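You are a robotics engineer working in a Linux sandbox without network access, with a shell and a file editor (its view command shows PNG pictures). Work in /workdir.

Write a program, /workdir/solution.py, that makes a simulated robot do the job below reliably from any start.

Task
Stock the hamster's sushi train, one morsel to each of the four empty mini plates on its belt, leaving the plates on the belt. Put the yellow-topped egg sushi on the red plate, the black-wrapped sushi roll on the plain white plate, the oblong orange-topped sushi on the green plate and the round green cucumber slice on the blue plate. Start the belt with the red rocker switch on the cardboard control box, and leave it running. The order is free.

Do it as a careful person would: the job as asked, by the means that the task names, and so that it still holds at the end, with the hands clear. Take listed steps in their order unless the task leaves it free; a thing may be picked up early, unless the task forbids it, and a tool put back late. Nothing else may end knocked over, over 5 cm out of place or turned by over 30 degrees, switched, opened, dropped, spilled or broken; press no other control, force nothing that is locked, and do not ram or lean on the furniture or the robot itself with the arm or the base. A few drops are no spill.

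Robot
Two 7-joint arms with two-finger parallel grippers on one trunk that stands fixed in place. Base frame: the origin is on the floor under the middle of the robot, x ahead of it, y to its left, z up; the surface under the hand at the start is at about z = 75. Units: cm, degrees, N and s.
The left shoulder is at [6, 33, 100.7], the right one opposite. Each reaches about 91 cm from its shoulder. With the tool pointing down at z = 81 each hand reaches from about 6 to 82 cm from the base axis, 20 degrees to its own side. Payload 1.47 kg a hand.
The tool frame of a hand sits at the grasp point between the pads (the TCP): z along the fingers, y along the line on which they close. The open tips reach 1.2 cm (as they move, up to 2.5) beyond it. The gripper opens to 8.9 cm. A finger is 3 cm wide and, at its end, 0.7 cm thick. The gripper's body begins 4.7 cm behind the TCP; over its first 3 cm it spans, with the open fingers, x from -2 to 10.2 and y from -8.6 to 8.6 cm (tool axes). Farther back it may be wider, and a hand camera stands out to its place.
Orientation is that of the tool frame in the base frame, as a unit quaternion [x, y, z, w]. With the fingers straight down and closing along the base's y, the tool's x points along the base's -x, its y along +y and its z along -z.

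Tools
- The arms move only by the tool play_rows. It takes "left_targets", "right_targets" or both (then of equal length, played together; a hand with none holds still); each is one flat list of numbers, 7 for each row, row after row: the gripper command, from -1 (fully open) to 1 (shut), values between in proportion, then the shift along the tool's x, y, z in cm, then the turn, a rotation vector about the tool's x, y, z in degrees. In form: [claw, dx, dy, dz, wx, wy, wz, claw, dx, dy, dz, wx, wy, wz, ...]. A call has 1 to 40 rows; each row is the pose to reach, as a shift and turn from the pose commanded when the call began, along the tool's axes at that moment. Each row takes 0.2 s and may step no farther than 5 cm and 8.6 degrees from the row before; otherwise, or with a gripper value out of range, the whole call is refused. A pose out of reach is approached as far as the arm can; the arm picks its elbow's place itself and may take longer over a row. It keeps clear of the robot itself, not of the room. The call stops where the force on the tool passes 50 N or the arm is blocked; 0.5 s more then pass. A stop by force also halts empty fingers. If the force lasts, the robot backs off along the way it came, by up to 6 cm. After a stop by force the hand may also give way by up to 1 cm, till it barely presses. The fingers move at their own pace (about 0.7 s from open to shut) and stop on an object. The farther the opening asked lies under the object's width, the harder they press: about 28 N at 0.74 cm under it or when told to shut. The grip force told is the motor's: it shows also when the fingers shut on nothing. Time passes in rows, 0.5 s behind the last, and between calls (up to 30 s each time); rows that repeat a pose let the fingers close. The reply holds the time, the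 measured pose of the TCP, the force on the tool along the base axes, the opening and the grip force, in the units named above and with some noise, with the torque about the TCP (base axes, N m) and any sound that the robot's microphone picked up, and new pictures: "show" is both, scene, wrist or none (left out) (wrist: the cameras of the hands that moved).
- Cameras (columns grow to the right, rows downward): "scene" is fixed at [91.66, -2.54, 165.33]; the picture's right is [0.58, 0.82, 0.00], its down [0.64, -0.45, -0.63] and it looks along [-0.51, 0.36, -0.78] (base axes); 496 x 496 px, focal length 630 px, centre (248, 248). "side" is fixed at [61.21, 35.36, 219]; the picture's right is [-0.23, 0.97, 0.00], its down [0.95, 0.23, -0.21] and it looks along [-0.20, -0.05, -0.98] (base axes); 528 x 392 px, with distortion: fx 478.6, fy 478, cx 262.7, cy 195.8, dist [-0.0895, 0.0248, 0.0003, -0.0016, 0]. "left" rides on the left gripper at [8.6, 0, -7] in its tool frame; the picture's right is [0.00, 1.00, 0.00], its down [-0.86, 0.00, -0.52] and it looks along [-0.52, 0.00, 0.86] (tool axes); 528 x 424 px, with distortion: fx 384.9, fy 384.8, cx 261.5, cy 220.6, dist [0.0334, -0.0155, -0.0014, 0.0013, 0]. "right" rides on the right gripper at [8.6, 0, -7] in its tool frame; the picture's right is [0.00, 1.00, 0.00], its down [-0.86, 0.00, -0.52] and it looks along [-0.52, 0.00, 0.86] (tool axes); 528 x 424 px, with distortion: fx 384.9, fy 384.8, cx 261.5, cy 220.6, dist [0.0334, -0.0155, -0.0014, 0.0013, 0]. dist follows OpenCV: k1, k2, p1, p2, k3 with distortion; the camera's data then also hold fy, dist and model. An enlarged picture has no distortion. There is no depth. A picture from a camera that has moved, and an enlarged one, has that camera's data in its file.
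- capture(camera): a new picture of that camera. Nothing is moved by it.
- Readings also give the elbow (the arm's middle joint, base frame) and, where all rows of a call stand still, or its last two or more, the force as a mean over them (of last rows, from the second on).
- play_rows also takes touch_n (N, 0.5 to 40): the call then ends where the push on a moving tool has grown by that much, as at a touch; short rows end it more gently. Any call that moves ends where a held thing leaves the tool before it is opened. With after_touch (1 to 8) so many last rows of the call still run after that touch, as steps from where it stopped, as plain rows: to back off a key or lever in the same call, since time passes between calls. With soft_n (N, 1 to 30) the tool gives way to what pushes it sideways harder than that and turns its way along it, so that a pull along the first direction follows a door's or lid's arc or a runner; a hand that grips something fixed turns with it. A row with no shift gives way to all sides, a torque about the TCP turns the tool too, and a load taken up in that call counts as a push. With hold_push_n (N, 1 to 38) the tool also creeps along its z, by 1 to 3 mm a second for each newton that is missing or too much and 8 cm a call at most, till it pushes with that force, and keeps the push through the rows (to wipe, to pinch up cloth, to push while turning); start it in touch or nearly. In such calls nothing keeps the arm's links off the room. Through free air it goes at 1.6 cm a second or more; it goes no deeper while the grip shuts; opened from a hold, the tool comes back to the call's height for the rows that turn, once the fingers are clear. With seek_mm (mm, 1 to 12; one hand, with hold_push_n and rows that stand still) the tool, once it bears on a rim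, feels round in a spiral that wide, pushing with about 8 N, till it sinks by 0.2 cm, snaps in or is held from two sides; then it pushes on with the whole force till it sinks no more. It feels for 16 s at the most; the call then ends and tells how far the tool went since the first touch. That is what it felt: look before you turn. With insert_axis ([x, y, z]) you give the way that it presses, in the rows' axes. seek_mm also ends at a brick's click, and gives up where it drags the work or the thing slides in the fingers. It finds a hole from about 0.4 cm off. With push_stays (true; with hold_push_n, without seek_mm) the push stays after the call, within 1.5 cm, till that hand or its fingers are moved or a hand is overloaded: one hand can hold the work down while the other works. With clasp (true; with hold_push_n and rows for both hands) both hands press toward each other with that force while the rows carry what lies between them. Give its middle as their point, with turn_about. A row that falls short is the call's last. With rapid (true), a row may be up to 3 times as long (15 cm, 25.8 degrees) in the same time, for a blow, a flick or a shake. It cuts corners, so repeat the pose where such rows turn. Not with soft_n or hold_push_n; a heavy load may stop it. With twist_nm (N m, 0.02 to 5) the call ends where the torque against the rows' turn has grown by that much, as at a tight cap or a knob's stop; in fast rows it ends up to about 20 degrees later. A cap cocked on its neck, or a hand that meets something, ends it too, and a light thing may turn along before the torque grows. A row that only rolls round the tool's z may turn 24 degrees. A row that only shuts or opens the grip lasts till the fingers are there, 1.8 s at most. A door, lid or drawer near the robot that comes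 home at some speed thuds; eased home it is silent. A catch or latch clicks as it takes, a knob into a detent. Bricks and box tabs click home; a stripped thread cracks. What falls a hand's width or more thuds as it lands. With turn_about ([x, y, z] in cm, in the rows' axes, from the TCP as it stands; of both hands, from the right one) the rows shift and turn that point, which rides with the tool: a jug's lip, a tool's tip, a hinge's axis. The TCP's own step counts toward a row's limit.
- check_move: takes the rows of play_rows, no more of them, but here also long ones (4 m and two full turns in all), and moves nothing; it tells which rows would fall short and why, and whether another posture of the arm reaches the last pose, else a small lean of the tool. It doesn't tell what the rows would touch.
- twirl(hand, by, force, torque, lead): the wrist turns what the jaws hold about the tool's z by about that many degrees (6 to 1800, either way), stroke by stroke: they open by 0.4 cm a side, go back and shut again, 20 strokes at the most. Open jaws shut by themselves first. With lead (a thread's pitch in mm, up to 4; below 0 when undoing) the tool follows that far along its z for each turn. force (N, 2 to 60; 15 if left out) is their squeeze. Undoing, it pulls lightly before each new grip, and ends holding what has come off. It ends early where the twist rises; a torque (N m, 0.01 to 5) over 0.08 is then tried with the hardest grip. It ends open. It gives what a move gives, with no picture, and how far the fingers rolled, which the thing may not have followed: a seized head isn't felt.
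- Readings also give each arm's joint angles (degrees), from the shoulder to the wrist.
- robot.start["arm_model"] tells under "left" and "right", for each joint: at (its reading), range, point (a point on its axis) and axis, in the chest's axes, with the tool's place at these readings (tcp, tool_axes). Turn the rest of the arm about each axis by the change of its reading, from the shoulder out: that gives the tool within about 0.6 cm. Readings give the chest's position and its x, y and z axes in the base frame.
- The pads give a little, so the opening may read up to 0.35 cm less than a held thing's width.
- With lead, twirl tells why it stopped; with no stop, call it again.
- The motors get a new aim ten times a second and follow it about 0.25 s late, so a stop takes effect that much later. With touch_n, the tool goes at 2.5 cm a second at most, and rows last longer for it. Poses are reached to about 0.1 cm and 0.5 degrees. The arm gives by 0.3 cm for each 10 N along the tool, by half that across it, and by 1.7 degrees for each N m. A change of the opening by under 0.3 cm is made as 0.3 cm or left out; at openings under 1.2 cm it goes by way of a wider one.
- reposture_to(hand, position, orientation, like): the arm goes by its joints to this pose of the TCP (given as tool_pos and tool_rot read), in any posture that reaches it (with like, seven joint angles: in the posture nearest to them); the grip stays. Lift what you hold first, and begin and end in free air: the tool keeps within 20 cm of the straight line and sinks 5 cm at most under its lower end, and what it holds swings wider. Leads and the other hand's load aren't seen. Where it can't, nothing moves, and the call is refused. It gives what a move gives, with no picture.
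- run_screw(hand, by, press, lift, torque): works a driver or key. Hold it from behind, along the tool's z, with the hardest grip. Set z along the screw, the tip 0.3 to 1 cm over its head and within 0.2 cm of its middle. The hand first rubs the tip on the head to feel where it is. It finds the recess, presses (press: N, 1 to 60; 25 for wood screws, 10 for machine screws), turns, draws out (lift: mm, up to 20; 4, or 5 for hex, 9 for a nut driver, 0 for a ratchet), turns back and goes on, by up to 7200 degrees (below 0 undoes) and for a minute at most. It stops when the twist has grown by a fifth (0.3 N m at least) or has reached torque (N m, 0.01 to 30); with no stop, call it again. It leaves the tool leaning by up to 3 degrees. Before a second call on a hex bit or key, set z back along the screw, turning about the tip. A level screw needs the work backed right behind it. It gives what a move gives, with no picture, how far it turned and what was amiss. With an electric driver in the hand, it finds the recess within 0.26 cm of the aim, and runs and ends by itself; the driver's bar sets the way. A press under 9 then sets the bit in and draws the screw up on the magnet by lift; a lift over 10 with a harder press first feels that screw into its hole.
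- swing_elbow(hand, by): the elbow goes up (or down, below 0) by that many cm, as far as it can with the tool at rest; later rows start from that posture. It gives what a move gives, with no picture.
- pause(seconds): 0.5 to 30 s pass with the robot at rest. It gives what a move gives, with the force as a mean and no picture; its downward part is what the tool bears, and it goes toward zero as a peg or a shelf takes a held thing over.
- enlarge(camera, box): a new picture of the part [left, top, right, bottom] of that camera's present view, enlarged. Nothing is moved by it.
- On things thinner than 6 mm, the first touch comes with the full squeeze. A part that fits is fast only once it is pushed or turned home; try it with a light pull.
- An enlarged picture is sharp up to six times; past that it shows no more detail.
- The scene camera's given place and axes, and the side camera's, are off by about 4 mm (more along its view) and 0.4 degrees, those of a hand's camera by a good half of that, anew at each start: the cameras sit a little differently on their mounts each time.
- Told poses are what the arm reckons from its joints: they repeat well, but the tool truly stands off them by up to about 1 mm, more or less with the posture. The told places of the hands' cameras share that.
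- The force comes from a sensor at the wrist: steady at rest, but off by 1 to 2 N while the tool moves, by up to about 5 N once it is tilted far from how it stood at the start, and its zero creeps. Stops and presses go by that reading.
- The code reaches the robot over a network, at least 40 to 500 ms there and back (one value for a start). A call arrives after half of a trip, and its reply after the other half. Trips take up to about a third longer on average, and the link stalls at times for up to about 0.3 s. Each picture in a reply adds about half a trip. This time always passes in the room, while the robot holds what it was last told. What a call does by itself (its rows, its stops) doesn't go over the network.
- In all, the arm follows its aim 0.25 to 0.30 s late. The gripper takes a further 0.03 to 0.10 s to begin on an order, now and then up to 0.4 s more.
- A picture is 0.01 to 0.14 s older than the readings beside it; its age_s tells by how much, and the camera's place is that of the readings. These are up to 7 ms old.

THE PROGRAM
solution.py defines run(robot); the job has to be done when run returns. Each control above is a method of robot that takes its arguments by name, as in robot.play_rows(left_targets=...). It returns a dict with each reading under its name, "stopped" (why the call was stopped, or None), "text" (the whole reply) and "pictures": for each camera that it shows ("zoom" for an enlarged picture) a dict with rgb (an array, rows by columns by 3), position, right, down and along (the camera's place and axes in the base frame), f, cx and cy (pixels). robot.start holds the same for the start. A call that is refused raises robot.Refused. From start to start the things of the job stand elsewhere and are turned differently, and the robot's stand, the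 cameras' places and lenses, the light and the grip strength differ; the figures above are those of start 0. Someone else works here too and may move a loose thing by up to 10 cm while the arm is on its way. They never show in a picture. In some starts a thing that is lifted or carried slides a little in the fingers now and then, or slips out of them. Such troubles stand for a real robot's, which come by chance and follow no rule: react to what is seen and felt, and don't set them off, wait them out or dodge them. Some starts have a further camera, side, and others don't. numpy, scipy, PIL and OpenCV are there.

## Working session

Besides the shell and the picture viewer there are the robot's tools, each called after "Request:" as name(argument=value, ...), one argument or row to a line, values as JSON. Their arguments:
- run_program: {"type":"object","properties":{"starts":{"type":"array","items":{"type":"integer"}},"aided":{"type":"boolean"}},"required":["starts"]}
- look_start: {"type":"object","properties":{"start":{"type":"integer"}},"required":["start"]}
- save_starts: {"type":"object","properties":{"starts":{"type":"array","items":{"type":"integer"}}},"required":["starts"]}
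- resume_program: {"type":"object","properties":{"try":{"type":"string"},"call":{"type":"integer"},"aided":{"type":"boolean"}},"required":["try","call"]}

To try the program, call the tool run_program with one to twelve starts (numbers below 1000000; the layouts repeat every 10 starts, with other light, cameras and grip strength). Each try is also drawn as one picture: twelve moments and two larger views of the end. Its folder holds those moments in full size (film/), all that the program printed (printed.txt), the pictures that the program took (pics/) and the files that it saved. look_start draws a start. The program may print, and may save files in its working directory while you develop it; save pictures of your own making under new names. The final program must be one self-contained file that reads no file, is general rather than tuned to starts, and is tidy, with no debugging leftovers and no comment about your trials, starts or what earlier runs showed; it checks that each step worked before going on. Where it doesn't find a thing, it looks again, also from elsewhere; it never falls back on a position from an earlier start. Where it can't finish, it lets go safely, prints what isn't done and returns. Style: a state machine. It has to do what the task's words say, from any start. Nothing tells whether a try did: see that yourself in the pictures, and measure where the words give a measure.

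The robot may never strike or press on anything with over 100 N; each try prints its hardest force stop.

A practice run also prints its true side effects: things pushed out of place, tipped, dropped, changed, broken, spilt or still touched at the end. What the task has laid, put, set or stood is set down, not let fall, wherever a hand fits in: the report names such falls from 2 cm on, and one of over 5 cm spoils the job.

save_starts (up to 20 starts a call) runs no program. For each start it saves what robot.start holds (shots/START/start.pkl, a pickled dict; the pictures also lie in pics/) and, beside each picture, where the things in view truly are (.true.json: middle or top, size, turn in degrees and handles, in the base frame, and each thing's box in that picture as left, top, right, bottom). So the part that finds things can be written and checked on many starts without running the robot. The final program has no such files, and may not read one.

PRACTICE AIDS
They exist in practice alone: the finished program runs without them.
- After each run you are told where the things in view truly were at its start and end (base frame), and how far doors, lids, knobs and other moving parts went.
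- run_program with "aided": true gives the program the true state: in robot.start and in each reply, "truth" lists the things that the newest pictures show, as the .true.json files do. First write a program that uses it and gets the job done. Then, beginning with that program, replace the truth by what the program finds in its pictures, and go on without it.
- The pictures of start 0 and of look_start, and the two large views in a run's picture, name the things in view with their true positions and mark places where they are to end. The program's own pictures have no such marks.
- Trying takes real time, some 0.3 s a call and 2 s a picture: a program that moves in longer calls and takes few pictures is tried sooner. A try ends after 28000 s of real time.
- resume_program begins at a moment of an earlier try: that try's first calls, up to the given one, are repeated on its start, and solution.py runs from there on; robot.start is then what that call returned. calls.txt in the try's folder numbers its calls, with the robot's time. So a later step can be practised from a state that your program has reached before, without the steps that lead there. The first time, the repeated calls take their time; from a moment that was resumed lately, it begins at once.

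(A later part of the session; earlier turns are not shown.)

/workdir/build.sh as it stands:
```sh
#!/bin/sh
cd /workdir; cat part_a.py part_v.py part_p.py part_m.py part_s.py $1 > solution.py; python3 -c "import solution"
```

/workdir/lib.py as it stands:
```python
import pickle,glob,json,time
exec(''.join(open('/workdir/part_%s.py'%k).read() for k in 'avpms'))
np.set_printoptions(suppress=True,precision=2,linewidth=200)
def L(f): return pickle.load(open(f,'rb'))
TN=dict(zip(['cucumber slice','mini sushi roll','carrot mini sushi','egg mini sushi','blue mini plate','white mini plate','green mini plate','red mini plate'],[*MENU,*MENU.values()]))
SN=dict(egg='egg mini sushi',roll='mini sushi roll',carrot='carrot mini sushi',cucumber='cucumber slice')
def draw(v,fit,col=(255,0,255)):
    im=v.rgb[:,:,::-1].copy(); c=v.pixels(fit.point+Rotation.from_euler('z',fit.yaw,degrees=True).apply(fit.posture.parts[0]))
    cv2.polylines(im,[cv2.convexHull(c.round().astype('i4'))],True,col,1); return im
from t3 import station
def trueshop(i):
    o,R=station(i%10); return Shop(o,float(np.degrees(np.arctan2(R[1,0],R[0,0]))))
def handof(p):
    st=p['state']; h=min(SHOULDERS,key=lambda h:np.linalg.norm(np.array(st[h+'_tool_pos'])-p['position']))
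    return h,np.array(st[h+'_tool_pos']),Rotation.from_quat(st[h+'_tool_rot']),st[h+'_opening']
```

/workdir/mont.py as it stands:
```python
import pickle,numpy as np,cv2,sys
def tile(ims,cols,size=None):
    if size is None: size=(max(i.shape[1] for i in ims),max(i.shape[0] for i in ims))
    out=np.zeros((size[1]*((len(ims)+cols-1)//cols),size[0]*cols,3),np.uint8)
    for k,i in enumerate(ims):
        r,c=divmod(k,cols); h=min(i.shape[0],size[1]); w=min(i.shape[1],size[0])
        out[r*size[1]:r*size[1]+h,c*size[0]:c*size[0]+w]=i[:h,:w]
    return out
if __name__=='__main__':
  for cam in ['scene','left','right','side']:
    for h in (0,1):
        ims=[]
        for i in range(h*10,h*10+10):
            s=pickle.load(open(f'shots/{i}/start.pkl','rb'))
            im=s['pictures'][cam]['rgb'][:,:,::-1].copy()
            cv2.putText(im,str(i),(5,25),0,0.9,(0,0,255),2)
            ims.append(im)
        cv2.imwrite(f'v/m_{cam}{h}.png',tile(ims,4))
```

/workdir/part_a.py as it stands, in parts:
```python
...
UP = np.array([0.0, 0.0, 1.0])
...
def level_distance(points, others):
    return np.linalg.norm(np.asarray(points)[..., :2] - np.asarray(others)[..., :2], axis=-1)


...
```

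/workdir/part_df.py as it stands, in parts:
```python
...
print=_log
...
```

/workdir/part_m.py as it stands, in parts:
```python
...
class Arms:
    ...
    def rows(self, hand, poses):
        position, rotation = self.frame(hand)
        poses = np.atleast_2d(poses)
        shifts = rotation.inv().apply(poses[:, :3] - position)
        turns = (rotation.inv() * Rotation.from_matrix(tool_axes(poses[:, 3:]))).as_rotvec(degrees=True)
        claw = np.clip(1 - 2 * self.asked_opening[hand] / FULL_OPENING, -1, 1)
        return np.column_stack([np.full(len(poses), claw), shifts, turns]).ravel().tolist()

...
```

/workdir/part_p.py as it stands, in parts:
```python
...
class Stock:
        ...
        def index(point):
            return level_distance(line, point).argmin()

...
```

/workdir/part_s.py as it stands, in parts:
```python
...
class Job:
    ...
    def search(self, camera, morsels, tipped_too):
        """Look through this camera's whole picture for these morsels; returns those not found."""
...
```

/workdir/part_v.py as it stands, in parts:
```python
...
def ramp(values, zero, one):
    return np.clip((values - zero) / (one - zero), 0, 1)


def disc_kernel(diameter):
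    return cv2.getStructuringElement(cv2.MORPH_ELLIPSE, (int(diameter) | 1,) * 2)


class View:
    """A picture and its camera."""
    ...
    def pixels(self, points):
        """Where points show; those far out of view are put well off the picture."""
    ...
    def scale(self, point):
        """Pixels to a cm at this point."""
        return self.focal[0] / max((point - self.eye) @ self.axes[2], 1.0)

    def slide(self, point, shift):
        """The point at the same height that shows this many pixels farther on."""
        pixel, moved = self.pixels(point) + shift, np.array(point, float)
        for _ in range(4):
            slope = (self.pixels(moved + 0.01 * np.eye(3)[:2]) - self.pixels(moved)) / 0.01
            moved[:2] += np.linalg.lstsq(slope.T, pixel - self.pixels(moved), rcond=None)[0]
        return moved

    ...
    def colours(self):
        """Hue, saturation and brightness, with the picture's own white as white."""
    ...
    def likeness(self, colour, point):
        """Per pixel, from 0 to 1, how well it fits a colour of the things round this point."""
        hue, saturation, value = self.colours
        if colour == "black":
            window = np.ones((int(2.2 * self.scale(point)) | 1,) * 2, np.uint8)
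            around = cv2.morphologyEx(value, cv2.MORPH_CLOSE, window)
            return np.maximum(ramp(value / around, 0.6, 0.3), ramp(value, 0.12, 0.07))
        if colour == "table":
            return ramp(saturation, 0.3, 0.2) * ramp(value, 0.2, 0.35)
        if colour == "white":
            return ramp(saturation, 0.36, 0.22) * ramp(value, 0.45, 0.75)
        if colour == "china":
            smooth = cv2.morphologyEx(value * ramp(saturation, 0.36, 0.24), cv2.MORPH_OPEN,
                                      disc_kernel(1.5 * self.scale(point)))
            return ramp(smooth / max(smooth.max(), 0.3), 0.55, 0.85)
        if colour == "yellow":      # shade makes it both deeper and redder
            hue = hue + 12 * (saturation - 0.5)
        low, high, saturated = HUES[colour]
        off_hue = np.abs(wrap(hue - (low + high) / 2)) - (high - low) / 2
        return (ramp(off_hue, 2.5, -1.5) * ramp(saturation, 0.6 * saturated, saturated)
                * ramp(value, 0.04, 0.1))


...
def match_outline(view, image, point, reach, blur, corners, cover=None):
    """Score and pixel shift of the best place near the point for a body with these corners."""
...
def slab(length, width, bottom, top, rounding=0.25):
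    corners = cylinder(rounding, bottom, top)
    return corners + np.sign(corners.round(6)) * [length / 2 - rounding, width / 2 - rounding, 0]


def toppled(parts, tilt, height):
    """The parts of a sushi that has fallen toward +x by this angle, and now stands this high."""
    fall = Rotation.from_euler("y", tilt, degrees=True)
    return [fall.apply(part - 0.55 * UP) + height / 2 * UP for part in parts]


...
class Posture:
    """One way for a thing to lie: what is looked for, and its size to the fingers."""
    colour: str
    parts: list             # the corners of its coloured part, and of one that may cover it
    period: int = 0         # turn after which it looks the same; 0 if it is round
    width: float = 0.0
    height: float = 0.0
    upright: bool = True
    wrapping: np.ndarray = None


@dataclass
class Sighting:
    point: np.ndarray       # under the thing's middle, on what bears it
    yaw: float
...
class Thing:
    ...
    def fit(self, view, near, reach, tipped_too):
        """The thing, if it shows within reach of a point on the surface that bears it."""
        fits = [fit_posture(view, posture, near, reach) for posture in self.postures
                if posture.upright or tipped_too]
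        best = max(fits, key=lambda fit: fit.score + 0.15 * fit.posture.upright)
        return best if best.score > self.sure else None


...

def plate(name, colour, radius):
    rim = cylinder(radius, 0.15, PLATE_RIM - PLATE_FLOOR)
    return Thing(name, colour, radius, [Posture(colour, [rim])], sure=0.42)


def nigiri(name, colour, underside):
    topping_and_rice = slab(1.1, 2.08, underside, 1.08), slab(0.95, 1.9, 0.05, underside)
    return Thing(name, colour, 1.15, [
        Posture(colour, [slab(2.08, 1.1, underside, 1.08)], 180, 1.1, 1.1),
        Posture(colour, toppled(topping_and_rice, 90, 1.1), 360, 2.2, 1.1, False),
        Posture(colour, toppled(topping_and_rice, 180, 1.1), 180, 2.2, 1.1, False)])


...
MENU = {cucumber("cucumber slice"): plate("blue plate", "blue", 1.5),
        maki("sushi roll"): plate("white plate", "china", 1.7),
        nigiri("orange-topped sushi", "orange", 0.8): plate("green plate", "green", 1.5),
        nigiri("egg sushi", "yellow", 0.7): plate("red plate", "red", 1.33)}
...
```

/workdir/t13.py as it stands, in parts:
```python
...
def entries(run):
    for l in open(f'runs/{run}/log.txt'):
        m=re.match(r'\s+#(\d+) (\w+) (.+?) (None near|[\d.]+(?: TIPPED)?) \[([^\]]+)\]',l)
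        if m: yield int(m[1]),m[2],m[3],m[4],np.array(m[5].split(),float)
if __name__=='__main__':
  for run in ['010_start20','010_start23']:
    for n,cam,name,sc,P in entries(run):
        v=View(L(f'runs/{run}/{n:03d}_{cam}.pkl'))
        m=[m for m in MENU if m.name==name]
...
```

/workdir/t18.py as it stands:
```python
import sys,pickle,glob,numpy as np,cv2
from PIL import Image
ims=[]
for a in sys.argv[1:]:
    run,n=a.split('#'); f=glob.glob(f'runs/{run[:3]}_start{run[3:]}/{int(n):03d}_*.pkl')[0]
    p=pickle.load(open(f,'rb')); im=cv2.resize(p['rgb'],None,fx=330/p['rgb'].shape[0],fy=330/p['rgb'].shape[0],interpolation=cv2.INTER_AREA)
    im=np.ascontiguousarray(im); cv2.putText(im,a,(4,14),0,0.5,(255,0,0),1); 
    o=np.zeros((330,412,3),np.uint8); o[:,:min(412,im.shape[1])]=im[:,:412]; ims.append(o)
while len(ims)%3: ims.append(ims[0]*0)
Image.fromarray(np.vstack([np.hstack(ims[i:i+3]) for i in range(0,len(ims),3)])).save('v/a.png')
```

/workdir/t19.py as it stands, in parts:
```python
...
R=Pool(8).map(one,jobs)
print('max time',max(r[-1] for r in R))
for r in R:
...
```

Request:
run_program(
  starts=[16,19],
  aided=true,
)

```text
start 16: the program ran to its end; ended at 721 s after 533 calls; force stops 0; side effects: none; picture: runs/017_start16/film.png
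truly, at the start (base frame, cm): egg mini sushi middle [36.3, -2.4, 75.5], turned -85.0 degrees; red mini plate middle [69.7, -2.9, 80.8], turned -82.0 degrees; mini sushi roll middle [35.4, -16.9, 75.5], turned 173.0 degrees; white mini plate middle [69.8, 3.5, 80.8], turned -90.0 degrees; carrot mini sushi middle [46.9, -2.5, 75.5], turned -5.0 degrees; green mini plate middle [70.0, 8.0, 80.8], turned -90.0 degrees; cucumber slice middle [51.9, -37.5, 75.2], turned -21.0 degrees; blue mini plate middle [73.8, -7.8, 80.8], turned -90.0 degrees; belt switch middle [61.2, -23.2, 79.8], turned to -11.0 degrees (shut -11.0, open 11.0); cardboard mini stool middle [63.6, 10.4, 77.0], turned -88.0 degrees; dried chicken shred middle [69.7, 11.6, 80.9], turned -42.0 degrees; chequered mini plate middle [69.7, 11.6, 80.8], turned -70.0 degrees; white mini saucer middle [65.6, 7.5, 75.7], turned -90.0 degrees; cardboard mini crate middle [65.4, 3.0, 76.3], turned -54.0 degrees; direction lever middle [60.4, -34.0, 81.4], turned to -24.0 degrees (shut -24.0, open 24.0); speed dial middle [61.2, -28.7, 80.2], turned to 0.0 degrees (shut -120.0, open 120.0)
truly, at the end (base frame, cm): egg mini sushi middle [80.3, -2.9, 81.4], turned 19.0 degrees; red mini plate middle [80.4, -2.9, 80.8], turned 95.0 degrees; mini sushi roll middle [76.6, -7.7, 81.3], turned 91.0 degrees; white mini plate middle [76.7, -7.9, 80.8], turned 19.0 degrees; carrot mini sushi middle [72.4, -7.1, 81.4], turned -102.0 degrees; green mini plate middle [72.4, -7.3, 80.8], turned -31.0 degrees; cucumber slice middle [80.0, 3.9, 81.1], turned 143.0 degrees; blue mini plate middle [80.1, 4.0, 80.8], turned 15.0 degrees; belt switch middle [61.2, -23.2, 79.8], turned to 11.0 degrees (shut -11.0, open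 11.0)
truly, parts that move: belt switch turns from -11 (shut) to 11 (open) degrees: -11 at the start, -11 to 11 on the way, 11 at the end; direction lever turns from -24 (shut) to 24 (open) degrees: -24 at the start, -24 to -24 on the way, -24 at the end; speed dial turns from -120 (shut) to 120 (open) degrees: 0 at the start, 0 to 0 on the way, 0 at the end; lantern switch turns from -11 (shut) to 11 (open) degrees: -11 at the start, -11 to -11 on the way, -11 at the end; lap reset button slides from 0 (shut) to 2 (open) mm: -0 at the start, -0 to -0 on the way, -0 at the end

start 19: the program ran to its end; ended at 745 s after 500 calls; force stops 0; side effects: nigiri carrot tipped; picture: runs/017_start19/film.png
truly, at the start (base frame, cm): egg mini sushi middle [44.9, 40.8, 75.5], turned -93.0 degrees; red mini plate middle [70.0, 29.8, 80.8], turned 38.0 degrees; mini sushi roll middle [33.9, 40.5, 75.5], turned 175.0 degrees; white mini plate middle [69.8, 33.5, 80.8], turned -90.0 degrees; carrot mini sushi middle [45.3, 56.9, 75.5], turned 147.0 degrees; green mini plate middle [70.0, 38.0, 80.8], turned -90.0 degrees; cucumber slice middle [47.4, -8.2, 75.2], turned -125.0 degrees; blue mini plate middle [73.8, 22.2, 80.8], turned -90.0 degrees; belt switch middle [61.2, 6.8, 79.8], turned to -11.0 degrees (shut -11.0, open 11.0); direction lever middle [60.4, -4.0, 81.4], turned to -24.0 degrees (shut -24.0, open 24.0); speed dial middle [61.2, 1.3, 80.2], turned to 0.0 degrees (shut -120.0, open 120.0); lantern switch middle [61.2, -8.0, 79.8], turned to -11.0 degrees (shut -11.0, open 11.0); lap reset button middle [66.4, -6.6, 81.4], slid to -0.0 (shut 0.0, open 0.2); water dish middle [60.0, -17.0, 76.5], turned -90.0 degrees; dusting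 brush middle [78.0, 0.2, 83.1], turned -91.0 degrees; brush pot middle [78.0, 2.0, 79.3], turned -90.0 degrees
truly, at the end (base frame, cm): egg mini sushi middle [76.5, 22.3, 81.4], turned 138.0 degrees; red mini plate middle [76.6, 22.3, 80.8], turned 146.0 degrees; mini sushi roll middle [72.8, 22.4, 81.3], turned 88.0 degrees; white mini plate middle [72.9, 22.3, 80.8], turned -23.0 degrees; carrot mini sushi middle [48.6, 51.0, 75.5], turned 61.0 degrees; green mini plate middle [70.1, 25.7, 80.8], turned -72.0 degrees; cucumber slice middle [80.0, 30.1, 81.1], turned 79.0 degrees; blue mini plate middle [80.1, 30.2, 80.8], turned 14.0 degrees; belt switch middle [61.2, 6.8, 79.8], turned to 11.0 degrees (shut -11.0, open 11.0)
truly, parts that move: belt switch turns from -11 (shut) to 11 (open) degrees: -11 at the start, -11 to 11 on the way, 11 at the end; direction lever turns from -24 (shut) to 24 (open) degrees: -24 at the start, -24 to -24 on the way, -24 at the end; speed dial turns from -120 (shut) to 120 (open) degrees: 0 at the start, 0 to 0 on the way, 0 at the end; lantern switch turns from -11 (shut) to 11 (open) degrees: -11 at the start, -11 to -11 on the way, -11 at the end; lap reset button slides from 0 (shut) to 2 (open) mm: -0 at the start, -0 to -0 on the way, -0 at the end
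```

```bash
cd /workdir; grep -v "feel\|approach -> GRIP\|set_down ->" runs/017_start19/log.txt | cut -c1-170 | sed -n 20,220p
```

```text
       grip 1.83 1.87 1.15
       #21 left cucumber slice None near [47.41 -8.39 75.  ]
   69 grip -> CARRY 
       #22 left blue plate 0.73 [73.91 22.32 80.75] yaw 0 d [0.05 0.32]
   76 carry -> SET_DOWN 1.87 1.2 [ 18.  52. -19.  52.  15.  78.  53.]
   TRUTH [{'centre': [73.8, 22.3, 81.1], 'yaw': -25.0, 'tilt': 2, 'foot_top_z': [80.8, 81.4]}]
       #23 left cucumber slice 0.75 [73.81 22.3  80.75] yaw 0 d [-0.1  -0.02]
   83 check_place -> PLAN 
   FAULT tip True
   83 plan -> APPROACH sushi roll left pick [ 34.  39.  78. -90.   3.  -0.] place [48. 18. 78. 60. 63.  0.] plate False cost 9.1
       #24 left sushi roll 0.78 [33.89 40.39 75.  ] yaw 0 d [-0.21 -0.04]
       #25 left sushi roll 0.80 [33.89 40.47 75.  ] yaw 0 d [-0.    0.09]
       grip 1.35 1.41 1.10
       #26 left sushi roll None near [33.89 40.47 75.  ]
  115 grip -> CARRY 
  128 carry -> SET_DOWN 1.41 0.9 [-71. -55. 119. 122. -14.  54. 120.]
   TRUTH [{'centre': [49.0, 18.4, 75.7], 'yaw': -28.0, 'tilt': 90, 'foot_top_z': [74.9, 76.5]}]
       #27 left sushi roll 0.84 TIPPED [48.79 18.36 75.  ] yaw 242 d [-0.32 -0.45]
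  135 check_place -> PLAN 
  135 plan -> APPROACH sushi roll left pick [  48.   17.   78. -118.    3.   -0.] place [ 48.  52.  78. -60.  63.  -0.] plate False cost 8.1
       #28 left sushi roll 0.86 TIPPED [48.83 18.17 75.  ] yaw 242 d [ 0.04 -0.18]
       #29 left sushi roll 0.75 TIPPED [48.9  18.23 75.  ] yaw 242 d [0.07 0.06]
       grip 1.35 1.41 0.10
       grip 1.34 1.41 0.00
       grip 1.33 1.32 0.65
       #30 left sushi roll None near [48.9  18.23 75.  ]
  174 grip -> CARRY 
  181 carry -> SET_DOWN 1.32 0.7 [ -38.   37.  -20.  110.   62.   89. -153.]
   TRUTH [{'centre': [48.7, 51.2, 75.5], 'yaw': 21.0, 'tilt': 0, 'foot_top_z': [75.0, 76.1]}]
       #31 left sushi roll 0.56 [48.8  51.17 75.  ] yaw 0 d [-0.19  0.36]
  189 check_place -> PLAN 
  189 plan -> APPROACH sushi roll left pick [49. 51. 78. 20.  0. -0.] place [70. 34. 84. 20.  0.  0.] plate True cost 2.0
       #32 left sushi roll 0.80 [48.86 51.24 75.  ] yaw 0 d [0.06 0.08]
       #33 left sushi roll 0.80 [48.81 51.21 75.  ] yaw 0 d [-0.05 -0.04]
       grip 1.35 1.36 0.40
       grip 1.34 1.36 0.60
       #34 left sushi roll None near [48.81 51.21 75.  ]
  215 grip -> CARRY 
       #35 left white plate 0.63 [69.97 33.62 80.75] yaw 0 d [0.15 0.11]
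  220 carry -> SET_DOWN 1.36 0.7 [ 10.  38. -16.  75.  10.  68.  14.]
   TRUTH [{'centre': [69.9, 33.7, 81.3], 'yaw': 21.0, 'tilt': 0, 'foot_top_z': [80.8, 81.9]}]
       #36 left sushi roll 0.77 [70.04 33.69 80.75] yaw 0 d [0.07 0.06]
  227 check_place -> PLAN 
   FAULT tip True
  227 plan -> APPROACH orange-topped sushi left pick [45. 57. 78. 58.  3.  0.] place [ 48.  52.  78. -30.  63.  -0.] plate False cost 8.0
       #37 left orange-topped sushi 0.89 [45.44 57.06 75.  ] yaw 142 d [0.52 0.77]
       #38 left orange-topped sushi 0.87 [45.42 56.96 75.  ] yaw 142 d [-0.01 -0.09]
       grip 2.10 2.09 0.30
       grip 2.09 2.11 0.20
       grip 2.08 2.16 0.50
       #39 left orange-topped sushi None near [45.42 56.96 75.  ]
  260 grip -> CARRY 
  270 carry -> SET_DOWN 2.11 0.5 [ -66.   18.    9.  141.   80.   62. -155.]
   TRUTH [{'centre': [48.6, 51.0, 75.5], 'yaw': 61.0, 'tilt': 81, 'foot_top_z': [74.9, 76.1]}]
       #40 left orange-topped sushi 0.68 [48.15 51.25 75.  ] yaw 55 d [-0.84  0.44]
  277 check_place -> PLAN 
  277 plan -> APPROACH orange-topped sushi left pick [48. 51. 78. 55.  0.  0.] place [70. 38. 84. 30.  0.  0.] plate True cost 3.6
       #41 left orange-topped sushi 0.79 TIPPED [48.13 51.4  75.  ] yaw 330 d [-0.02  0.15]
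  289 approach -> PLAN 
  289 plan -> APPROACH orange-topped sushi left pick [ 49.  51.  78. -30.   3.  -0.] place [ 48.  60.  78. -60.  63.  -0.] plate False cost 8.1
       #42 left orange-topped sushi 0.85 TIPPED [48.9  50.72 75.  ] yaw 148 d [ 0.77 -0.68]
  296 approach -> PLAN 
  296 plan -> APPROACH orange-topped sushi left pick [ 48.  51.  78. 148.   3.   0.] place [ 48.  60.  78. -60.  63.  -0.] plate False cost 8.2
       #43 left orange-topped sushi 0.55 [48.12 51.23 75.  ] yaw 55 d [-0.78  0.51]
  312 approach -> PLAN 
  312 plan -> APPROACH orange-topped sushi left pick [48. 51. 78. 55.  0.  0.] place [70. 38. 84. 30.  0.  0.] plate True cost 3.6
       #44 left orange-topped sushi 0.77 TIPPED [48.14 51.41 75.  ] yaw 328 d [0.02 0.18]
  327 approach -> PLAN 
  327 plan -> APPROACH orange-topped sushi left pick [ 49.  51.  78. -33.   3.  -0.] place [ 48.  60.  78. -60.  63.  -0.] plate False cost 8.1
       #45 left orange-topped sushi 0.86 TIPPED [48.88 50.71 75.  ] yaw 148 d [ 0.74 -0.69]
  334 approach -> PLAN 
  334 plan -> APPROACH orange-topped sushi left pick [ 48.  51.  78. 147.   3.   0.] place [ 48.  60.  78. -60.  63.  -0.] plate False cost 8.2
       #46 left orange-topped sushi 0.55 [48.1  51.25 75.  ] yaw 58 d [-0.78  0.54]
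  350 approach -> PLAN 
  350 plan -> APPROACH orange-topped sushi left pick [48. 51. 78. 58.  0.  0.] place [70. 38. 84. 30.  0.  0.] plate True cost 3.6
       #47 left orange-topped sushi 0.76 TIPPED [48.14 51.41 75.  ] yaw 328 d [0.04 0.16]
  358 approach -> PLAN 
  358 plan -> APPROACH orange-topped sushi left pick [ 49.  51.  78. -32.   3.  -0.] place [ 48.  60.  78. -60.  63.  -0.] plate False cost 8.1
       #48 left orange-topped sushi 0.86 TIPPED [48.84 50.72 75.  ] yaw 148 d [ 0.7  -0.69]
  373 approach -> PLAN 
  373 plan -> APPROACH orange-topped sushi left pick [ 48.  51.  78. 148.   3.   0.] place [ 48.  60.  78. -60.  63.  -0.] plate False cost 8.2
       #49 left orange-topped sushi 0.56 [48.12 51.25 75.  ] yaw 55 d [-0.72  0.52]
  389 approach -> PLAN 
   FAULT tip True
  389 plan -> APPROACH egg sushi left pick [46. 40. 78. -5.  3. -0.] place [48. 18. 78. 30. 63.  0.] plate False cost 8.7
       #50 left egg sushi 0.86 [45.07 40.74 75.  ] yaw 85 d [0.38 0.5 ]
       #51 left egg sushi 0.86 [45.01 40.74 75.  ] yaw 88 d [-0.06 -0.  ]
       grip 2.10 2.11 0.00
       grip 2.09 2.11 0.05
       grip 2.08 2.11 0.05
       grip 2.07 2.11 0.10
       grip 2.06 2.05 0.80
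       #52 left egg sushi None near [45.01 40.74 75.  ]
  430 grip -> CARRY 
  438 carry -> SET_DOWN 2.05 0.2 [ 23.  16.  30. 146. -90.  70. 157.]
   TRUTH [{'centre': [48.9, 18.9, 75.5], 'yaw': -58.0, 'tilt': 81, 'foot_top_z': [74.9, 76.1]}]
       #53 left egg sushi 0.86 TIPPED [48.76 18.9  75.  ] yaw 212 d [-0.35  0.09]
  445 check_place -> PLAN 
   FAULT flip True
  445 plan -> APPROACH egg sushi right pick [50. 19. 78. 32.  3. -0.] place [48. 26. 78. 30. 63. -0.] plate False cost 6.7
       #54 right egg sushi 0.77 TIPPED [49.14 18.92 75.  ] yaw 212 d [0.38 0.02]
       #55 right egg sushi 0.75 TIPPED [47.85 18.14 75.  ] yaw 35 d [-1.28 -0.77]
  471 approach -> PLAN 
  471 plan -> APPROACH egg sushi right pick [49. 19. 78. 35.  3. -0.] place [48. 26. 78. 30. 63. -0.] plate False cost 6.0
       #56 right egg sushi 0.78 TIPPED [48.01 18.34 75.  ] yaw 32 d [0.16 0.19]
       #57 right egg sushi 0.76 TIPPED [47.86 18.25 75.  ] yaw 32 d [-0.15 -0.09]
       grip 2.15 2.11 0.35
       grip 2.14 2.11 0.00
       grip 2.13 2.11 0.10
       grip 2.12 2.11 0.05
       grip 2.11 2.11 0.05
       grip 2.10 2.11 0.05
       grip 2.08 2.09 0.80
       #58 right egg sushi None near [47.86 18.25 75.  ]
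  508 grip -> CARRY 
  512 carry -> SET_DOWN 2.09 1.0 [116.  72. -64. 117.  -1. -22.  73.]
   TRUTH [{'centre': [49.2, 26.9, 75.5], 'yaw': -61.0, 'tilt': 180, 'foot_top_z': [75.0, 76.1]}]
       #59 right egg sushi 0.78 TIPPED [49.33 26.99 75.  ] yaw 30 d [0.25 0.18]
  520 check_place -> PLAN 
  520 plan -> APPROACH egg sushi left pick [50. 27. 78. 30.  3.  0.] place [48. 18. 78. 30. 63.  0.] plate False cost 9.0
       #60 left egg sushi 0.77 TIPPED [49.42 26.95 75.  ] yaw 30 d [ 0.08 -0.04]
       #61 left egg sushi 0.62 TIPPED [49.37 26.91 75.  ] yaw 30 d [-0.04 -0.04]
       grip 2.15 2.11 0.10
       grip 2.14 2.11 0.15
       grip 2.13 2.11 0.05
       grip 2.12 2.11 0.00
       grip 2.11 2.11 0.05
       grip 2.10 2.11 0.05
       grip 2.08 2.11 0.95
       #62 left egg sushi None near [49.37 26.91 75.  ]
  575 grip -> CARRY 
  580 carry -> SET_DOWN 2.11 1.0 [ 41.  14.  12. 146. -88.  65. 158.]
   TRUTH [{'centre': [48.5, 18.5, 75.5], 'yaw': -60.0, 'tilt': 81, 'foot_top_z': [74.9, 76.1]}]
       #63 left egg sushi 0.85 TIPPED [48.32 18.43 75.  ] yaw 30 d [-0.8  -0.38]
  587 check_place -> PLAN 
  587 plan -> APPROACH egg sushi right pick [49. 19. 78. 30.  3. -0.] place [48. 26. 78. 30. 63. -0.] plate False cost 6.8
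       #64 right egg sushi 0.87 TIPPED [48.58 18.53 75.  ] yaw 28 d [0.27 0.1 ]
       #65 right egg sushi 0.74 TIPPED [48.61 18.53 75.  ] yaw 30 d [0.03 0.  ]
       grip 2.15 2.16 0.00
       grip 2.14 2.16 0.05
       grip 2.13 2.16 0.15
       grip 2.12 2.11 1.05
       #66 right egg sushi None near [48.61 18.53 75.  ]
  631 grip -> CARRY 
  636 carry -> SET_DOWN 2.11 1.1 [116.  72. -62. 117.   4. -22.  69.]
   TRUTH [{'centre': [48.8, 26.6, 75.5], 'yaw': -60.0, 'tilt': 0, 'foot_top_z': [75.0, 76.1]}]
       #67 right egg sushi 0.83 [48.88 26.72 75.  ] yaw 118 d [-0.2  -0.09]
  643 check_place -> PLAN 
  643 plan -> APPROACH egg sushi left pick [ 49.  27.  78. -63.   0.  -0.] place [70. 30. 84. 30.  0.  0.] plate True cost 4.6
       #68 left egg sushi 0.88 [48.8  26.38 75.  ] yaw 118 d [-0.07 -0.34]
       #69 left egg sushi 0.89 [48.81 26.44 75.  ] yaw 118 d [0.01 0.06]
       grip 1.05 1.03 0.85
       #70 left egg sushi None near [48.81 26.44 75.  ]
  680 grip -> CARRY 
       #71 left red plate 0.62 [70.23 29.85 80.75] yaw 0 d [0.2  0.14]
  685 carry -> SET_DOWN 1.03 0.6 [ 13.  38. -15.  75.  10.  69.  28.]
   TRUTH [{'centre': [70.1, 29.8, 81.4], 'yaw': 30.0, 'tilt': 2, 'foot_top_z': [80.8, 81.9]}]
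       #72 left egg sushi 0.85 [70.15 29.83 80.75] yaw 28 d [-0.08 -0.02]
  693 check_place -> PLAN 
  693 plan -> REVIEW 
       #73 left cucumber slice None near [73.91 22.32 80.75]
       #74 left sushi roll 0.76 [69.95 33.59 80.75] yaw 0 d [-0.02 -0.04]
       #75 left egg sushi 0.87 [70.08 29.68 80.75] yaw 28 d [-0.15 -0.17]
       #76 left cucumber slice 0.84 [73.91 22.12 80.75] yaw 0 d [ 0.  -0.2]
  704 review -> PLAN 
  704 plan -> PRESS_SWITCH 
       #77 left belt switch 0.72 [61.07  6.52 79.95] yaw 2 d [-0.29 -0.13]
  724 press_switch -> CHECK_BELT 
  740 check_belt -> WITHDRAW 
  745 withdraw -> DONE 
Not done: the orange-topped sushi is not on the green plate
```

```bash
cd /workdir && python3 t18.py 01719#40 01719#41 01719#42 01719#43 01719#54 01719#55 01719#59 01719#60 01719#64; grep -v "feel\|approach -> GRIP\|set_down ->\|grip" runs/017_start16/log.txt | cut -c1-150 | sed -n 14,220p | grep -A45 "plan -> APPROACH orange" | head -70
```

```text
  213 plan -> APPROACH orange-topped sushi right pick [46. -1. 78. 82.  3.  0.] place [48.  5. 78. -0. 63. -0.] plate False cost 6.6
       #33 right orange-topped sushi 0.87 [46.88 -2.4  75.  ] yaw -5 d [ 0.78 -0.04]
       #34 right orange-topped sushi 0.87 [46.86 -2.45 75.  ] yaw -5 d [-0.03 -0.05]
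       #35 right orange-topped sushi None near [46.86 -2.45 75.  ]
  255 carry -> SET_DOWN 2.05 0.6 [133.  66. -75. 137. -44.   0. 128.]
   TRUTH [{'centre': [49.1, 4.6, 75.5], 'yaw': -91.0, 'tilt': 81, 'foot_top_z': [74.9, 76.1]}]
       #36 right orange-topped sushi 0.81 TIPPED [49.22  4.62 75.  ] yaw 182 d [-0.09  0.09]
  262 check_place -> PLAN 
  262 plan -> APPROACH orange-topped sushi right pick [ 48.   5.  78. 182.   3.   0.] place [ 44.  12.  78. 150.  63.   0.] plate False cost 8.6
       #37 right orange-topped sushi 0.84 TIPPED [48.99  4.54 75.  ] yaw 182 d [-0.22 -0.08]
       #38 right orange-topped sushi 0.69 [48.44  4.5  75.  ] yaw 92 d [-0.55 -0.03]
  283 approach -> PLAN 
  283 plan -> APPROACH orange-topped sushi left pick [ 48.   5.  78. -87.   0.  -0.] place [  70.    8.   84. -160.    0.   -0.] plate True cost 4.8
       #39 left orange-topped sushi 0.85 TIPPED [48.4   4.59 75.  ] yaw 2 d [-0.04  0.08]
  303 approach -> PLAN 
  303 plan -> APPROACH orange-topped sushi left pick [49.  5. 78.  3.  3.  0.] place [  44.  -11.   78. -150.   63.   -0.] plate False cost 7.3
       #40 left orange-topped sushi 0.85 TIPPED [49.27  4.64 75.  ] yaw 182 d [0.87 0.06]
  317 approach -> PLAN 
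  317 plan -> APPROACH orange-topped sushi left pick [  48.    5.   78. -178.    3.   -0.] place [  44.  -11.   78. -150.   63.   -0.] plate False cos
       #41 left orange-topped sushi 0.91 TIPPED [49.13  4.66 75.  ] yaw 182 d [-0.14  0.02]
       #42 left orange-topped sushi 0.89 TIPPED [49.02  4.64 75.  ] yaw 182 d [-0.11 -0.02]
       #43 left orange-topped sushi None near [49.02  4.64 75.  ]
  366 carry -> SET_DOWN 2.09 0.7 [  14.   70.   24.   53.   29.   97. -126.]
   TRUTH [{'centre': [42.6, -11.4, 75.5], 'yaw': -60.0, 'tilt': 0, 'foot_top_z': [75.0, 76.1]}]
       #44 left orange-topped sushi 0.84 [ 42.67 -11.34  75.  ] yaw 120 d [0.36 0.14]
  373 check_place -> PLAN 
  373 plan -> APPROACH orange-topped sushi left pick [ 43. -11.  78. -60.   0.  -0.] place [  70.    8.   84. -160.    0.   -0.] plate True cost 3.9
       #45 left orange-topped sushi 0.91 [ 42.64 -11.42  75.  ] yaw 118 d [-0.03 -0.08]
       #46 left orange-topped sushi 0.92 [ 42.65 -11.45  75.  ] yaw 118 d [ 0.01 -0.03]
       #47 left orange-topped sushi None near [ 42.65 -11.45  75.  ]
       #48 left green plate 0.75 [70.01  8.06 80.75] yaw 0 d [-0.27  0.41]
  408 carry -> SET_DOWN 1.03 0.7 [  14.   54.   17.   49.  -14.   79. -134.]
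   TRUTH [{'centre': [70.1, 8.0, 81.4], 'yaw': -160.0, 'tilt': 3, 'foot_top_z': [80.8, 81.9]}]
       #49 left orange-topped sushi 0.82 [70.12  8.11 80.75] yaw 18 d [0.11 0.05]
  415 check_place -> PLAN 
   FAULT tip True
  415 plan -> APPROACH egg sushi left pick [36. -2. 78.  5.  3.  0.] place [48. -3. 78. -0. 63.  0.] plate False cost 6.8
       #50 left egg sushi 0.87 [36.36 -2.33 75.  ] yaw 92 d [ 1.01 -0.03]
       #51 left egg sushi 0.84 [36.43 -2.37 75.  ] yaw 95 d [ 0.07 -0.05]
       #52 left egg sushi None near [36.43 -2.37 75.  ]
  452 carry -> SET_DOWN 2.09 0.4 [  78.   22.  -16.  134. -100.   49.  154.]
   TRUTH [{'centre': [49.0, -3.5, 75.5], 'yaw': -90.0, 'tilt': 81, 'foot_top_z': [74.9, 76.1]}]
       #53 left egg sushi 0.91 TIPPED [48.93 -3.5  75.  ] yaw 180 d [-0.38 -0.03]
  458 check_place -> PLAN 
   FAULT flip True
  458 plan -> APPROACH egg sushi left pick [50. -4. 78. -0.  3.  0.] place [  44.  -11.   78. -150.   63.   -0.] plate False cost 6.7
       #54 left egg sushi 0.78 TIPPED [49.18 -3.51 75.  ] yaw 182 d [ 0.24 -0.01]
       #55 left egg sushi 0.77 TIPPED [49.27 -3.5  75.  ] yaw 182 d [0.09 0.01]
       #56 left egg sushi None near [49.27 -3.5  75.  ]
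  493 carry -> SET_DOWN 2.11 0.2 [   8.   72.   35.   55.   20.   94. -123.]
   TRUTH []
       #57 left egg sushi 0.79 TIPPED [ 43.05 -11.06  75.  ] yaw 28 d [0.74 0.42]
  500 check_place -> PLAN 
  500 plan -> APPROACH egg sushi left pick [ 44. -11.  78.  28.   3.   0.] place [48. -3. 78. -0. 63.  0.] plate False cost 6.6
       #58 left egg sushi 0.72 TIPPED [ 42.99 -11.06  75.  ] yaw 28 d [-0.06 -0.  ]
       #59 left egg sushi 0.70 TIPPED [ 43.04 -11.05  75.  ] yaw 28 d [0.05 0.01]
       #60 left egg sushi None near [ 43.04 -11.05  75.  ]
  553 carry -> SET_DOWN 2.09 1.0 [ 92.  25. -30. 133. -97.  44. 154.]
   TRUTH [{'centre': [48.6, -3.5, 75.5], 'yaw': 90.0, 'tilt': 81, 'foot_top_z': [74.9, 76.1]}]
       #61 left egg sushi 0.81 TIPPED [48.41 -3.46 75.  ] yaw 0 d [-0.9   0.01]
  560 check_place -> PLAN 
  560 plan -> APPROACH egg sushi left pick [49. -3. 78. -0.  3.  0.] place [  44.  -11.   78. -150.   63.   -0.] plate False cost 6.7
       #62 left egg sushi 0.91 TIPPED [48.63 -3.43 75.  ] yaw 0 d [0.22 0.03]
       #63 left egg sushi 0.88 TIPPED [48.67 -3.46 75.  ] yaw 0 d [ 0.04 -0.03]
       #64 left egg sushi None near [48.67 -3.46 75.  ]
  610 carry -> SET_DOWN 2.09 0.8 [  10.   71.   32.   54.   22.   95. -124.]
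   TRUTH [{'centre': [42.6, -11.3, 75.5], 'yaw': -60.0, 'tilt': 0, 'foot_top_z': [75.0, 76.1]}]
       #65 left egg sushi 0.85 [ 42.74 -11.22  75.  ] yaw 120 d [0.42 0.25]
  617 check_place -> PLAN 
  617 plan -> APPROACH egg sushi left pick [ 43. -11.  78. -60. -15.  -0.] place [  70.   -3.   84. -160.  -15.   -0.] plate True cost 1.7
```

View /workdir/v/a.png

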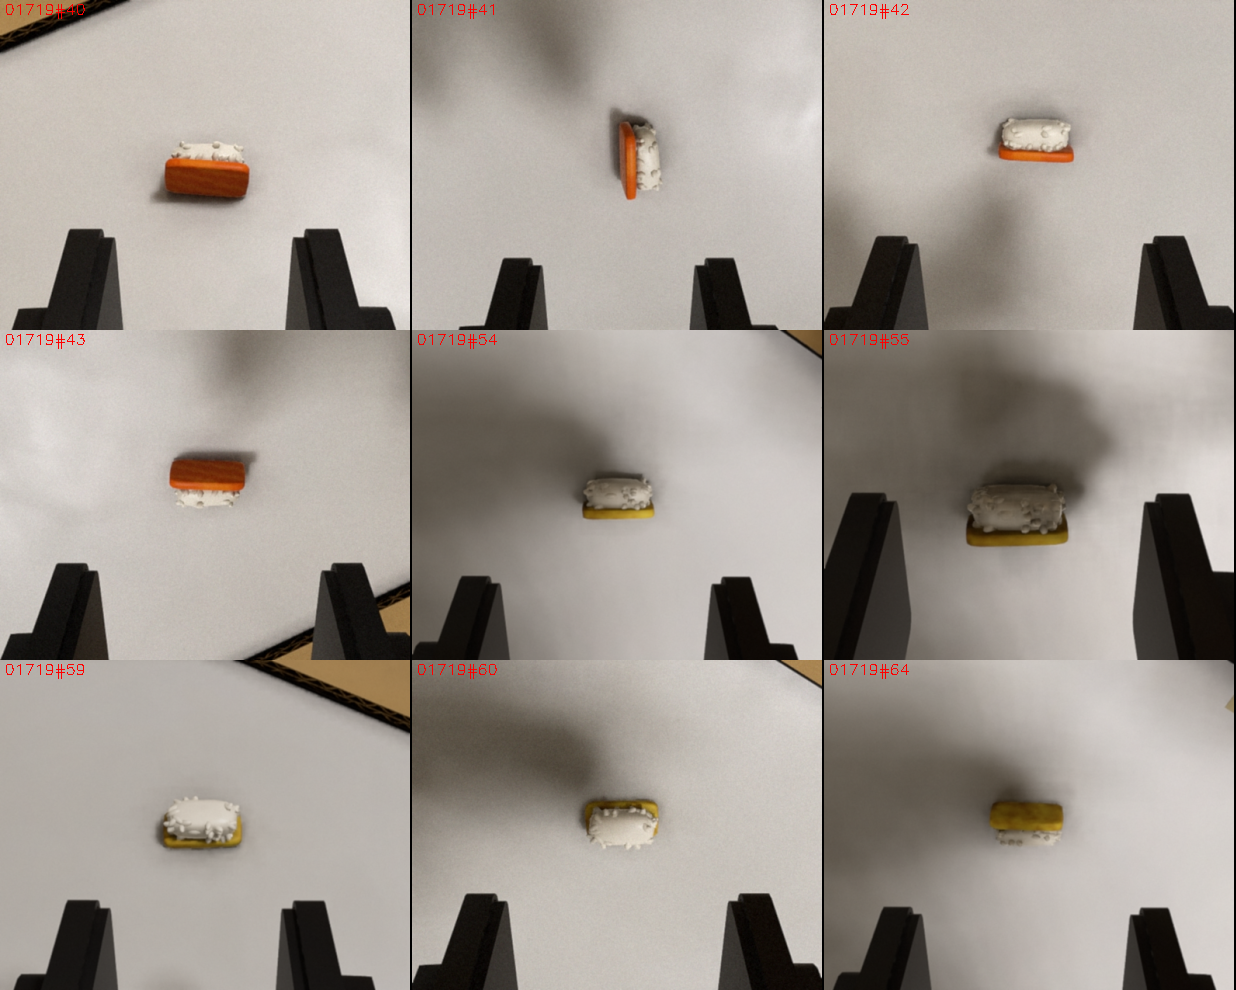

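```bash
cd /workdir && cat > t21.py <<'E'
from t13 import *
import sys,ast
from mont import tile
def labelled(run):
    tr={}; cur=None
    ls=open(f'runs/{run}/log.txt').read().split('\n')
    for i,l in enumerate(ls):
        m=re.search(r'plan -> APPROACH (.+?) (left|right)',l)
        if m: cur=m[1]
        if 'TRUTH' in l:
            t=ast.literal_eval(l.split('TRUTH')[1].strip()); tr[cur]=t[0] if t else 'x'
        m=re.match(r'\s+#(\d+) (\w+) (.+?) (None near|[\d.]+(?: TIPPED)?) \[([^\]]+)\]',l)
        if m and m[3] in('egg sushi','orange-topped sushi') and m[4]!='None near':
            t=tr.get(m[3]); P=np.array(m[5].split(),float)
            if t=='x': continue
            if t is None: yield int(m[1]),m[2],m[3],0,P
            else: yield int(m[1]),m[2],m[3],int(round(t['tilt']/90)),(np.r_[t['centre'][:2],P[2]] if t['tilt']>45 else P)
def rough(v,P,s=0.035,a=0.012,b=0.035):
    light=np.log(v.colours[2]+0.03); k=v.scale(P)
    d=np.abs(cv2.GaussianBlur(light,(0,0),s*k)-cv2.GaussianBlur(light,(0,0),2*s*k))
    return ramp(d,a,b)
if __name__=='__main__':
    a=[]
    for spec in sys.argv[1:]:
        run,n=spec.split('#'); run=glob.glob(f'runs/{run[:3]}_start{run[3:]}')[0][5:]
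        n,cam,name,k,P=[e for e in labelled(run) if e[0]==int(n)][0]
        v=View(L(f'runs/{run}/{n:03d}_{cam}.pkl')); th=[t for t in MENU if t.name==name][0]
        c=v.pixels(P+0.5*UP); r=int(2.2*v.scale(P)); cut=lambda im:cv2.resize(cv2.getRectSubPix(im,(2*r,2*r),tuple(c)),(150,150),interpolation=cv2.INTER_AREA)
        g=lambda x:cv2.cvtColor((x*255).astype('u1'),cv2.COLOR_GRAY2BGR)
        st=cv2.morphologyEx(np.maximum(rough(v,P),v.likeness(th.colour,P)).astype('f4'),cv2.MORPH_CLOSE,disc_kernel(0.7*v.scale(P)))
        a+=[cut(v.rgb[:,:,::-1].copy()),cut(g(rough(v,P))),cut(g(st))]
    cv2.imwrite('v/a.png',tile(a,9))
E
python3 t21.py 01719#40 01719#41 01719#42 01719#43 01719#54 01719#55 01719#59 01719#60 01719#64 01719#72 01719#75 01719#68 01716#38 01716#39 01716#49
```

```text
(no output)
```

View /workdir/v/a.png

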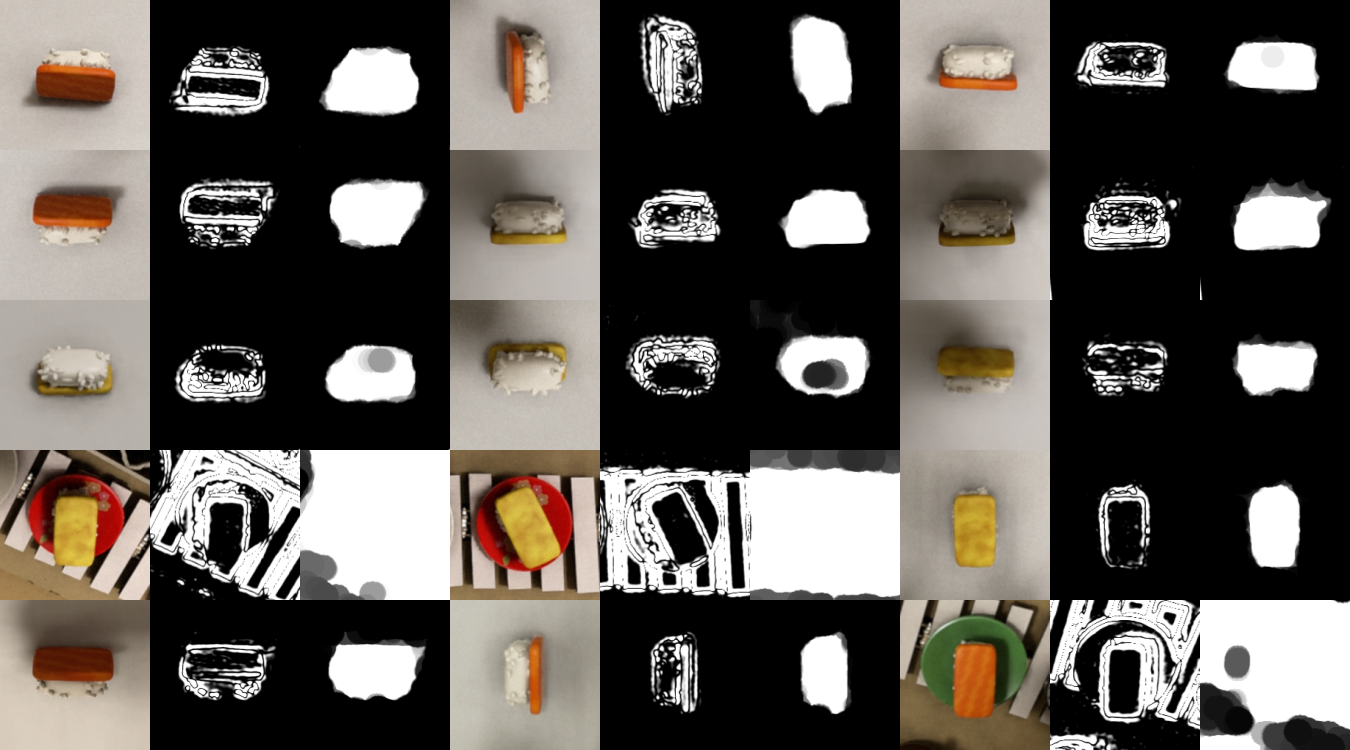

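```bash
cd /workdir && python3 - <<'E'
def sub(f,a,b):
    s=open(f).read(); assert s.count(a)==1,(f,a,s.count(a)); open(f,'w').write(s.replace(a,b))
sub('part_v.py','''        if colour == "table":''','''        if colour == "rough":
            blurs = [cv2.GaussianBlur(np.log(value + 0.03), (0, 0), size * self.scale(point))
                     for size in (0.035, 0.07)]
            return cv2.morphologyEx(ramp(np.abs(blurs[0] - blurs[1]), 0.012, 0.035), cv2.MORPH_CLOSE,
                                    disc_kernel(1.1 * self.scale(point)))
        if colour == "table":''')
s=open('part_v.py').read()
a=s.index('        fits = [fit_posture(view'); b=s.index('def plate(')
s=s[:a]+'''        fits = [fit for posture in self.postures if posture.upright or tipped_too
                for fit in fit_posture(view, posture, near, reach) if fit.score > self.sure]
        if len(fits) < 2:
            return next(iter(fits), None)
        rough = view.likeness("rough", near)

        def merit(fit):
            body = np.vstack(fit.posture.turned(fit.yaw))
            bulk, _ = match_outline(view, rough, fit.point, 0.05, 0.25, body)
            return fit.score + bulk + 0.15 * fit.posture.upright

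        return max(fits, key=merit)


def fit_posture(view, posture, near, reach):
    """The best fit of a posture; for one that has a front and a back, the best either way round."""
    image = cv2.GaussianBlur(view.likeness(posture.colour, near).astype(np.float32), (0, 0),
                             0.03 * view.scale(near))
    size = np.ptp(posture.parts[0], axis=0).max()

    def best_of(yaws, point, reach, blur):
        matches = [match_outline(view, image, point, reach, blur, *posture.turned(yaw)) for yaw in yaws]
        best = int(np.argmax([score for score, _ in matches]))
        return Sighting(view.slide(point, matches[best][1]), yaws[best], posture, matches[best][0])

    first = best_of(range(0, posture.period or 1, 15), near, reach, min(0.2, size / 4))
    guesses = [first]
    if posture.period == 360 and not posture.upright:
        guesses.append(best_of([first.yaw + 180], first.point, 1.5, 0.2))
    turns = np.arange(-10, 11, 2.5) if posture.period else np.zeros(1)
    fits = [best_of(guess.yaw + turns, guess.point, 0.4, 0.08) for guess in guesses]
    if posture.wrapping is not None:
        dark = cv2.dilate(view.likeness("black", near), disc_kernel(0.1 * view.scale(near)))
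        ringed, _ = match_outline(view, dark, fits[0].point, 0.15, 0.06, posture.wrapping * [1.07, 1.07, 1])
        fits[0].score = min(fits[0].score - 0.08, 0.15 + 1.3 * ringed)
    return fits


'''+s[b:]
open('part_v.py','w').write(s)
sub('part_v.py','''    wrapping: np.ndarray = None

''','''    wrapping: np.ndarray = None

    def turned(self, yaw):
        return [Rotation.from_euler("z", yaw, degrees=True).apply(part) for part in self.parts]

''')
sub('part_v.py','''    topping_and_rice = slab(1.1, 2.08, underside, 1.08), slab(0.95, 1.9, 0.05, underside)
    return Thing(name, colour, 1.15, [
        Posture(colour, [slab(2.08, 1.1, underside, 1.08)], 180, 1.1, 1.1),
        Posture(colour, toppled(topping_and_rice, 90, 1.1), 360, 2.2, 1.1, False),
        Posture(colour, toppled(topping_and_rice, 180, 1.1), 180, 2.2, 1.1, False)])''','''    parts = [slab(2.08, 1.1, underside, 1.08), slab(1.85, 0.95, 0.05, underside)]
    crosswise = [part[:, [1, 0, 2]] for part in parts]
    return Thing(name, colour, 1.15, [
        Posture(colour, parts, 180, 1.1, 1.1),
        Posture(colour, toppled(crosswise, 81, 1.1), 360, 2.16, 1.1, False),
        Posture(colour, toppled(crosswise, 180, 1.1), 180, 2.16, 1.1, False)])''')
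E
cat > t22.py <<'E'
from t21 import *
from multiprocessing import Pool
def one(a):
    run,n,cam,name,k,P=a
    th=[t for t in MENU if t.name==name][0]; v=View(L(f'runs/{run}/{n:03d}_{cam}.pkl')); t=time.process_time()
    f=th.fit(v,P,1.5,True); t=time.process_time()-t
    r=v.likeness('rough',P); rows=[]
    for i,p in enumerate(th.postures):
        for g in fit_posture(v,p,P,1.5):
            b=match_outline(v,r,g.point,0.05,0.25,np.vstack(p.turned(g.yaw)))[0]
            rows.append((i,round(g.score,2),round(b,2),round(float(level_distance(g.point,P)),2)))
    return run[:3]+run[9:]+'#%d'%n,cam,k,(th.postures.index(f.posture),round(float(level_distance(f.point,P)),2)) if f else None,rows,t
jobs=[(run[5:],*e) for run in sorted(sum([glob.glob('runs/'+a+'*') for a in sys.argv[1:]],[])) for e in labelled(run[5:])]
R=Pool(2).map(one,jobs); pickle.dump(R,open('v/t22.pkl','wb'))
print(len(R),'max time',max(r[-1] for r in R))
for r in R:
    if r[3] is None or r[3][0]!=r[2] or r[3][1]>0.55: print(*r[:-1])
for w in (0.5,1,1.5,2,3):
  for ub in (0.05,0.1,0.15,0.2):
    bad=[0,0]
    for r in R:
        b=max([x for x in r[4] if x[1]>0.5] or r[4],key=lambda x:x[1]+w*x[2]+ub*(x[0]==0))
        bad[r[2]>0]+= b[0]!=r[2] or b[3]>0.55
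    print(w,ub,bad,end='; ')
E
./build.sh && python3 t22.py 017 011 013 014
```

```text
195 max time 0.29477828199999934
01124#11 scene 0 (1, 0.94) [(0, 0.63, 0.27, 0.0), (1, 0.56, 0.67, 0.94), (1, 0.54, -0.04, 0.75), (2, 0.63, -0.07, 0.81)]
0.5 0.05 [1, 0]; 0.5 0.1 [1, 0]; 0.5 0.15 [0, 0]; 0.5 0.2 [0, 1]; 1 0.05 [2, 0]; 1 0.1 [2, 0]; 1 0.15 [1, 0]; 1 0.2 [1, 1]; 1.5 0.05 [3, 0]; 1.5 0.1 [3, 0]; 1.5 0.15 [3, 0]; 1.5 0.2 [3, 1]; 2 0.05 [3, 0]; 2 0.1 [3, 0]; 2 0.15 [3, 1]; 2 0.2 [3, 1]; 3 0.05 [6, 0]; 3 0.1 [6, 0]; 3 0.15 [4, 1]; 3 0.2 [3, 1]; 
```

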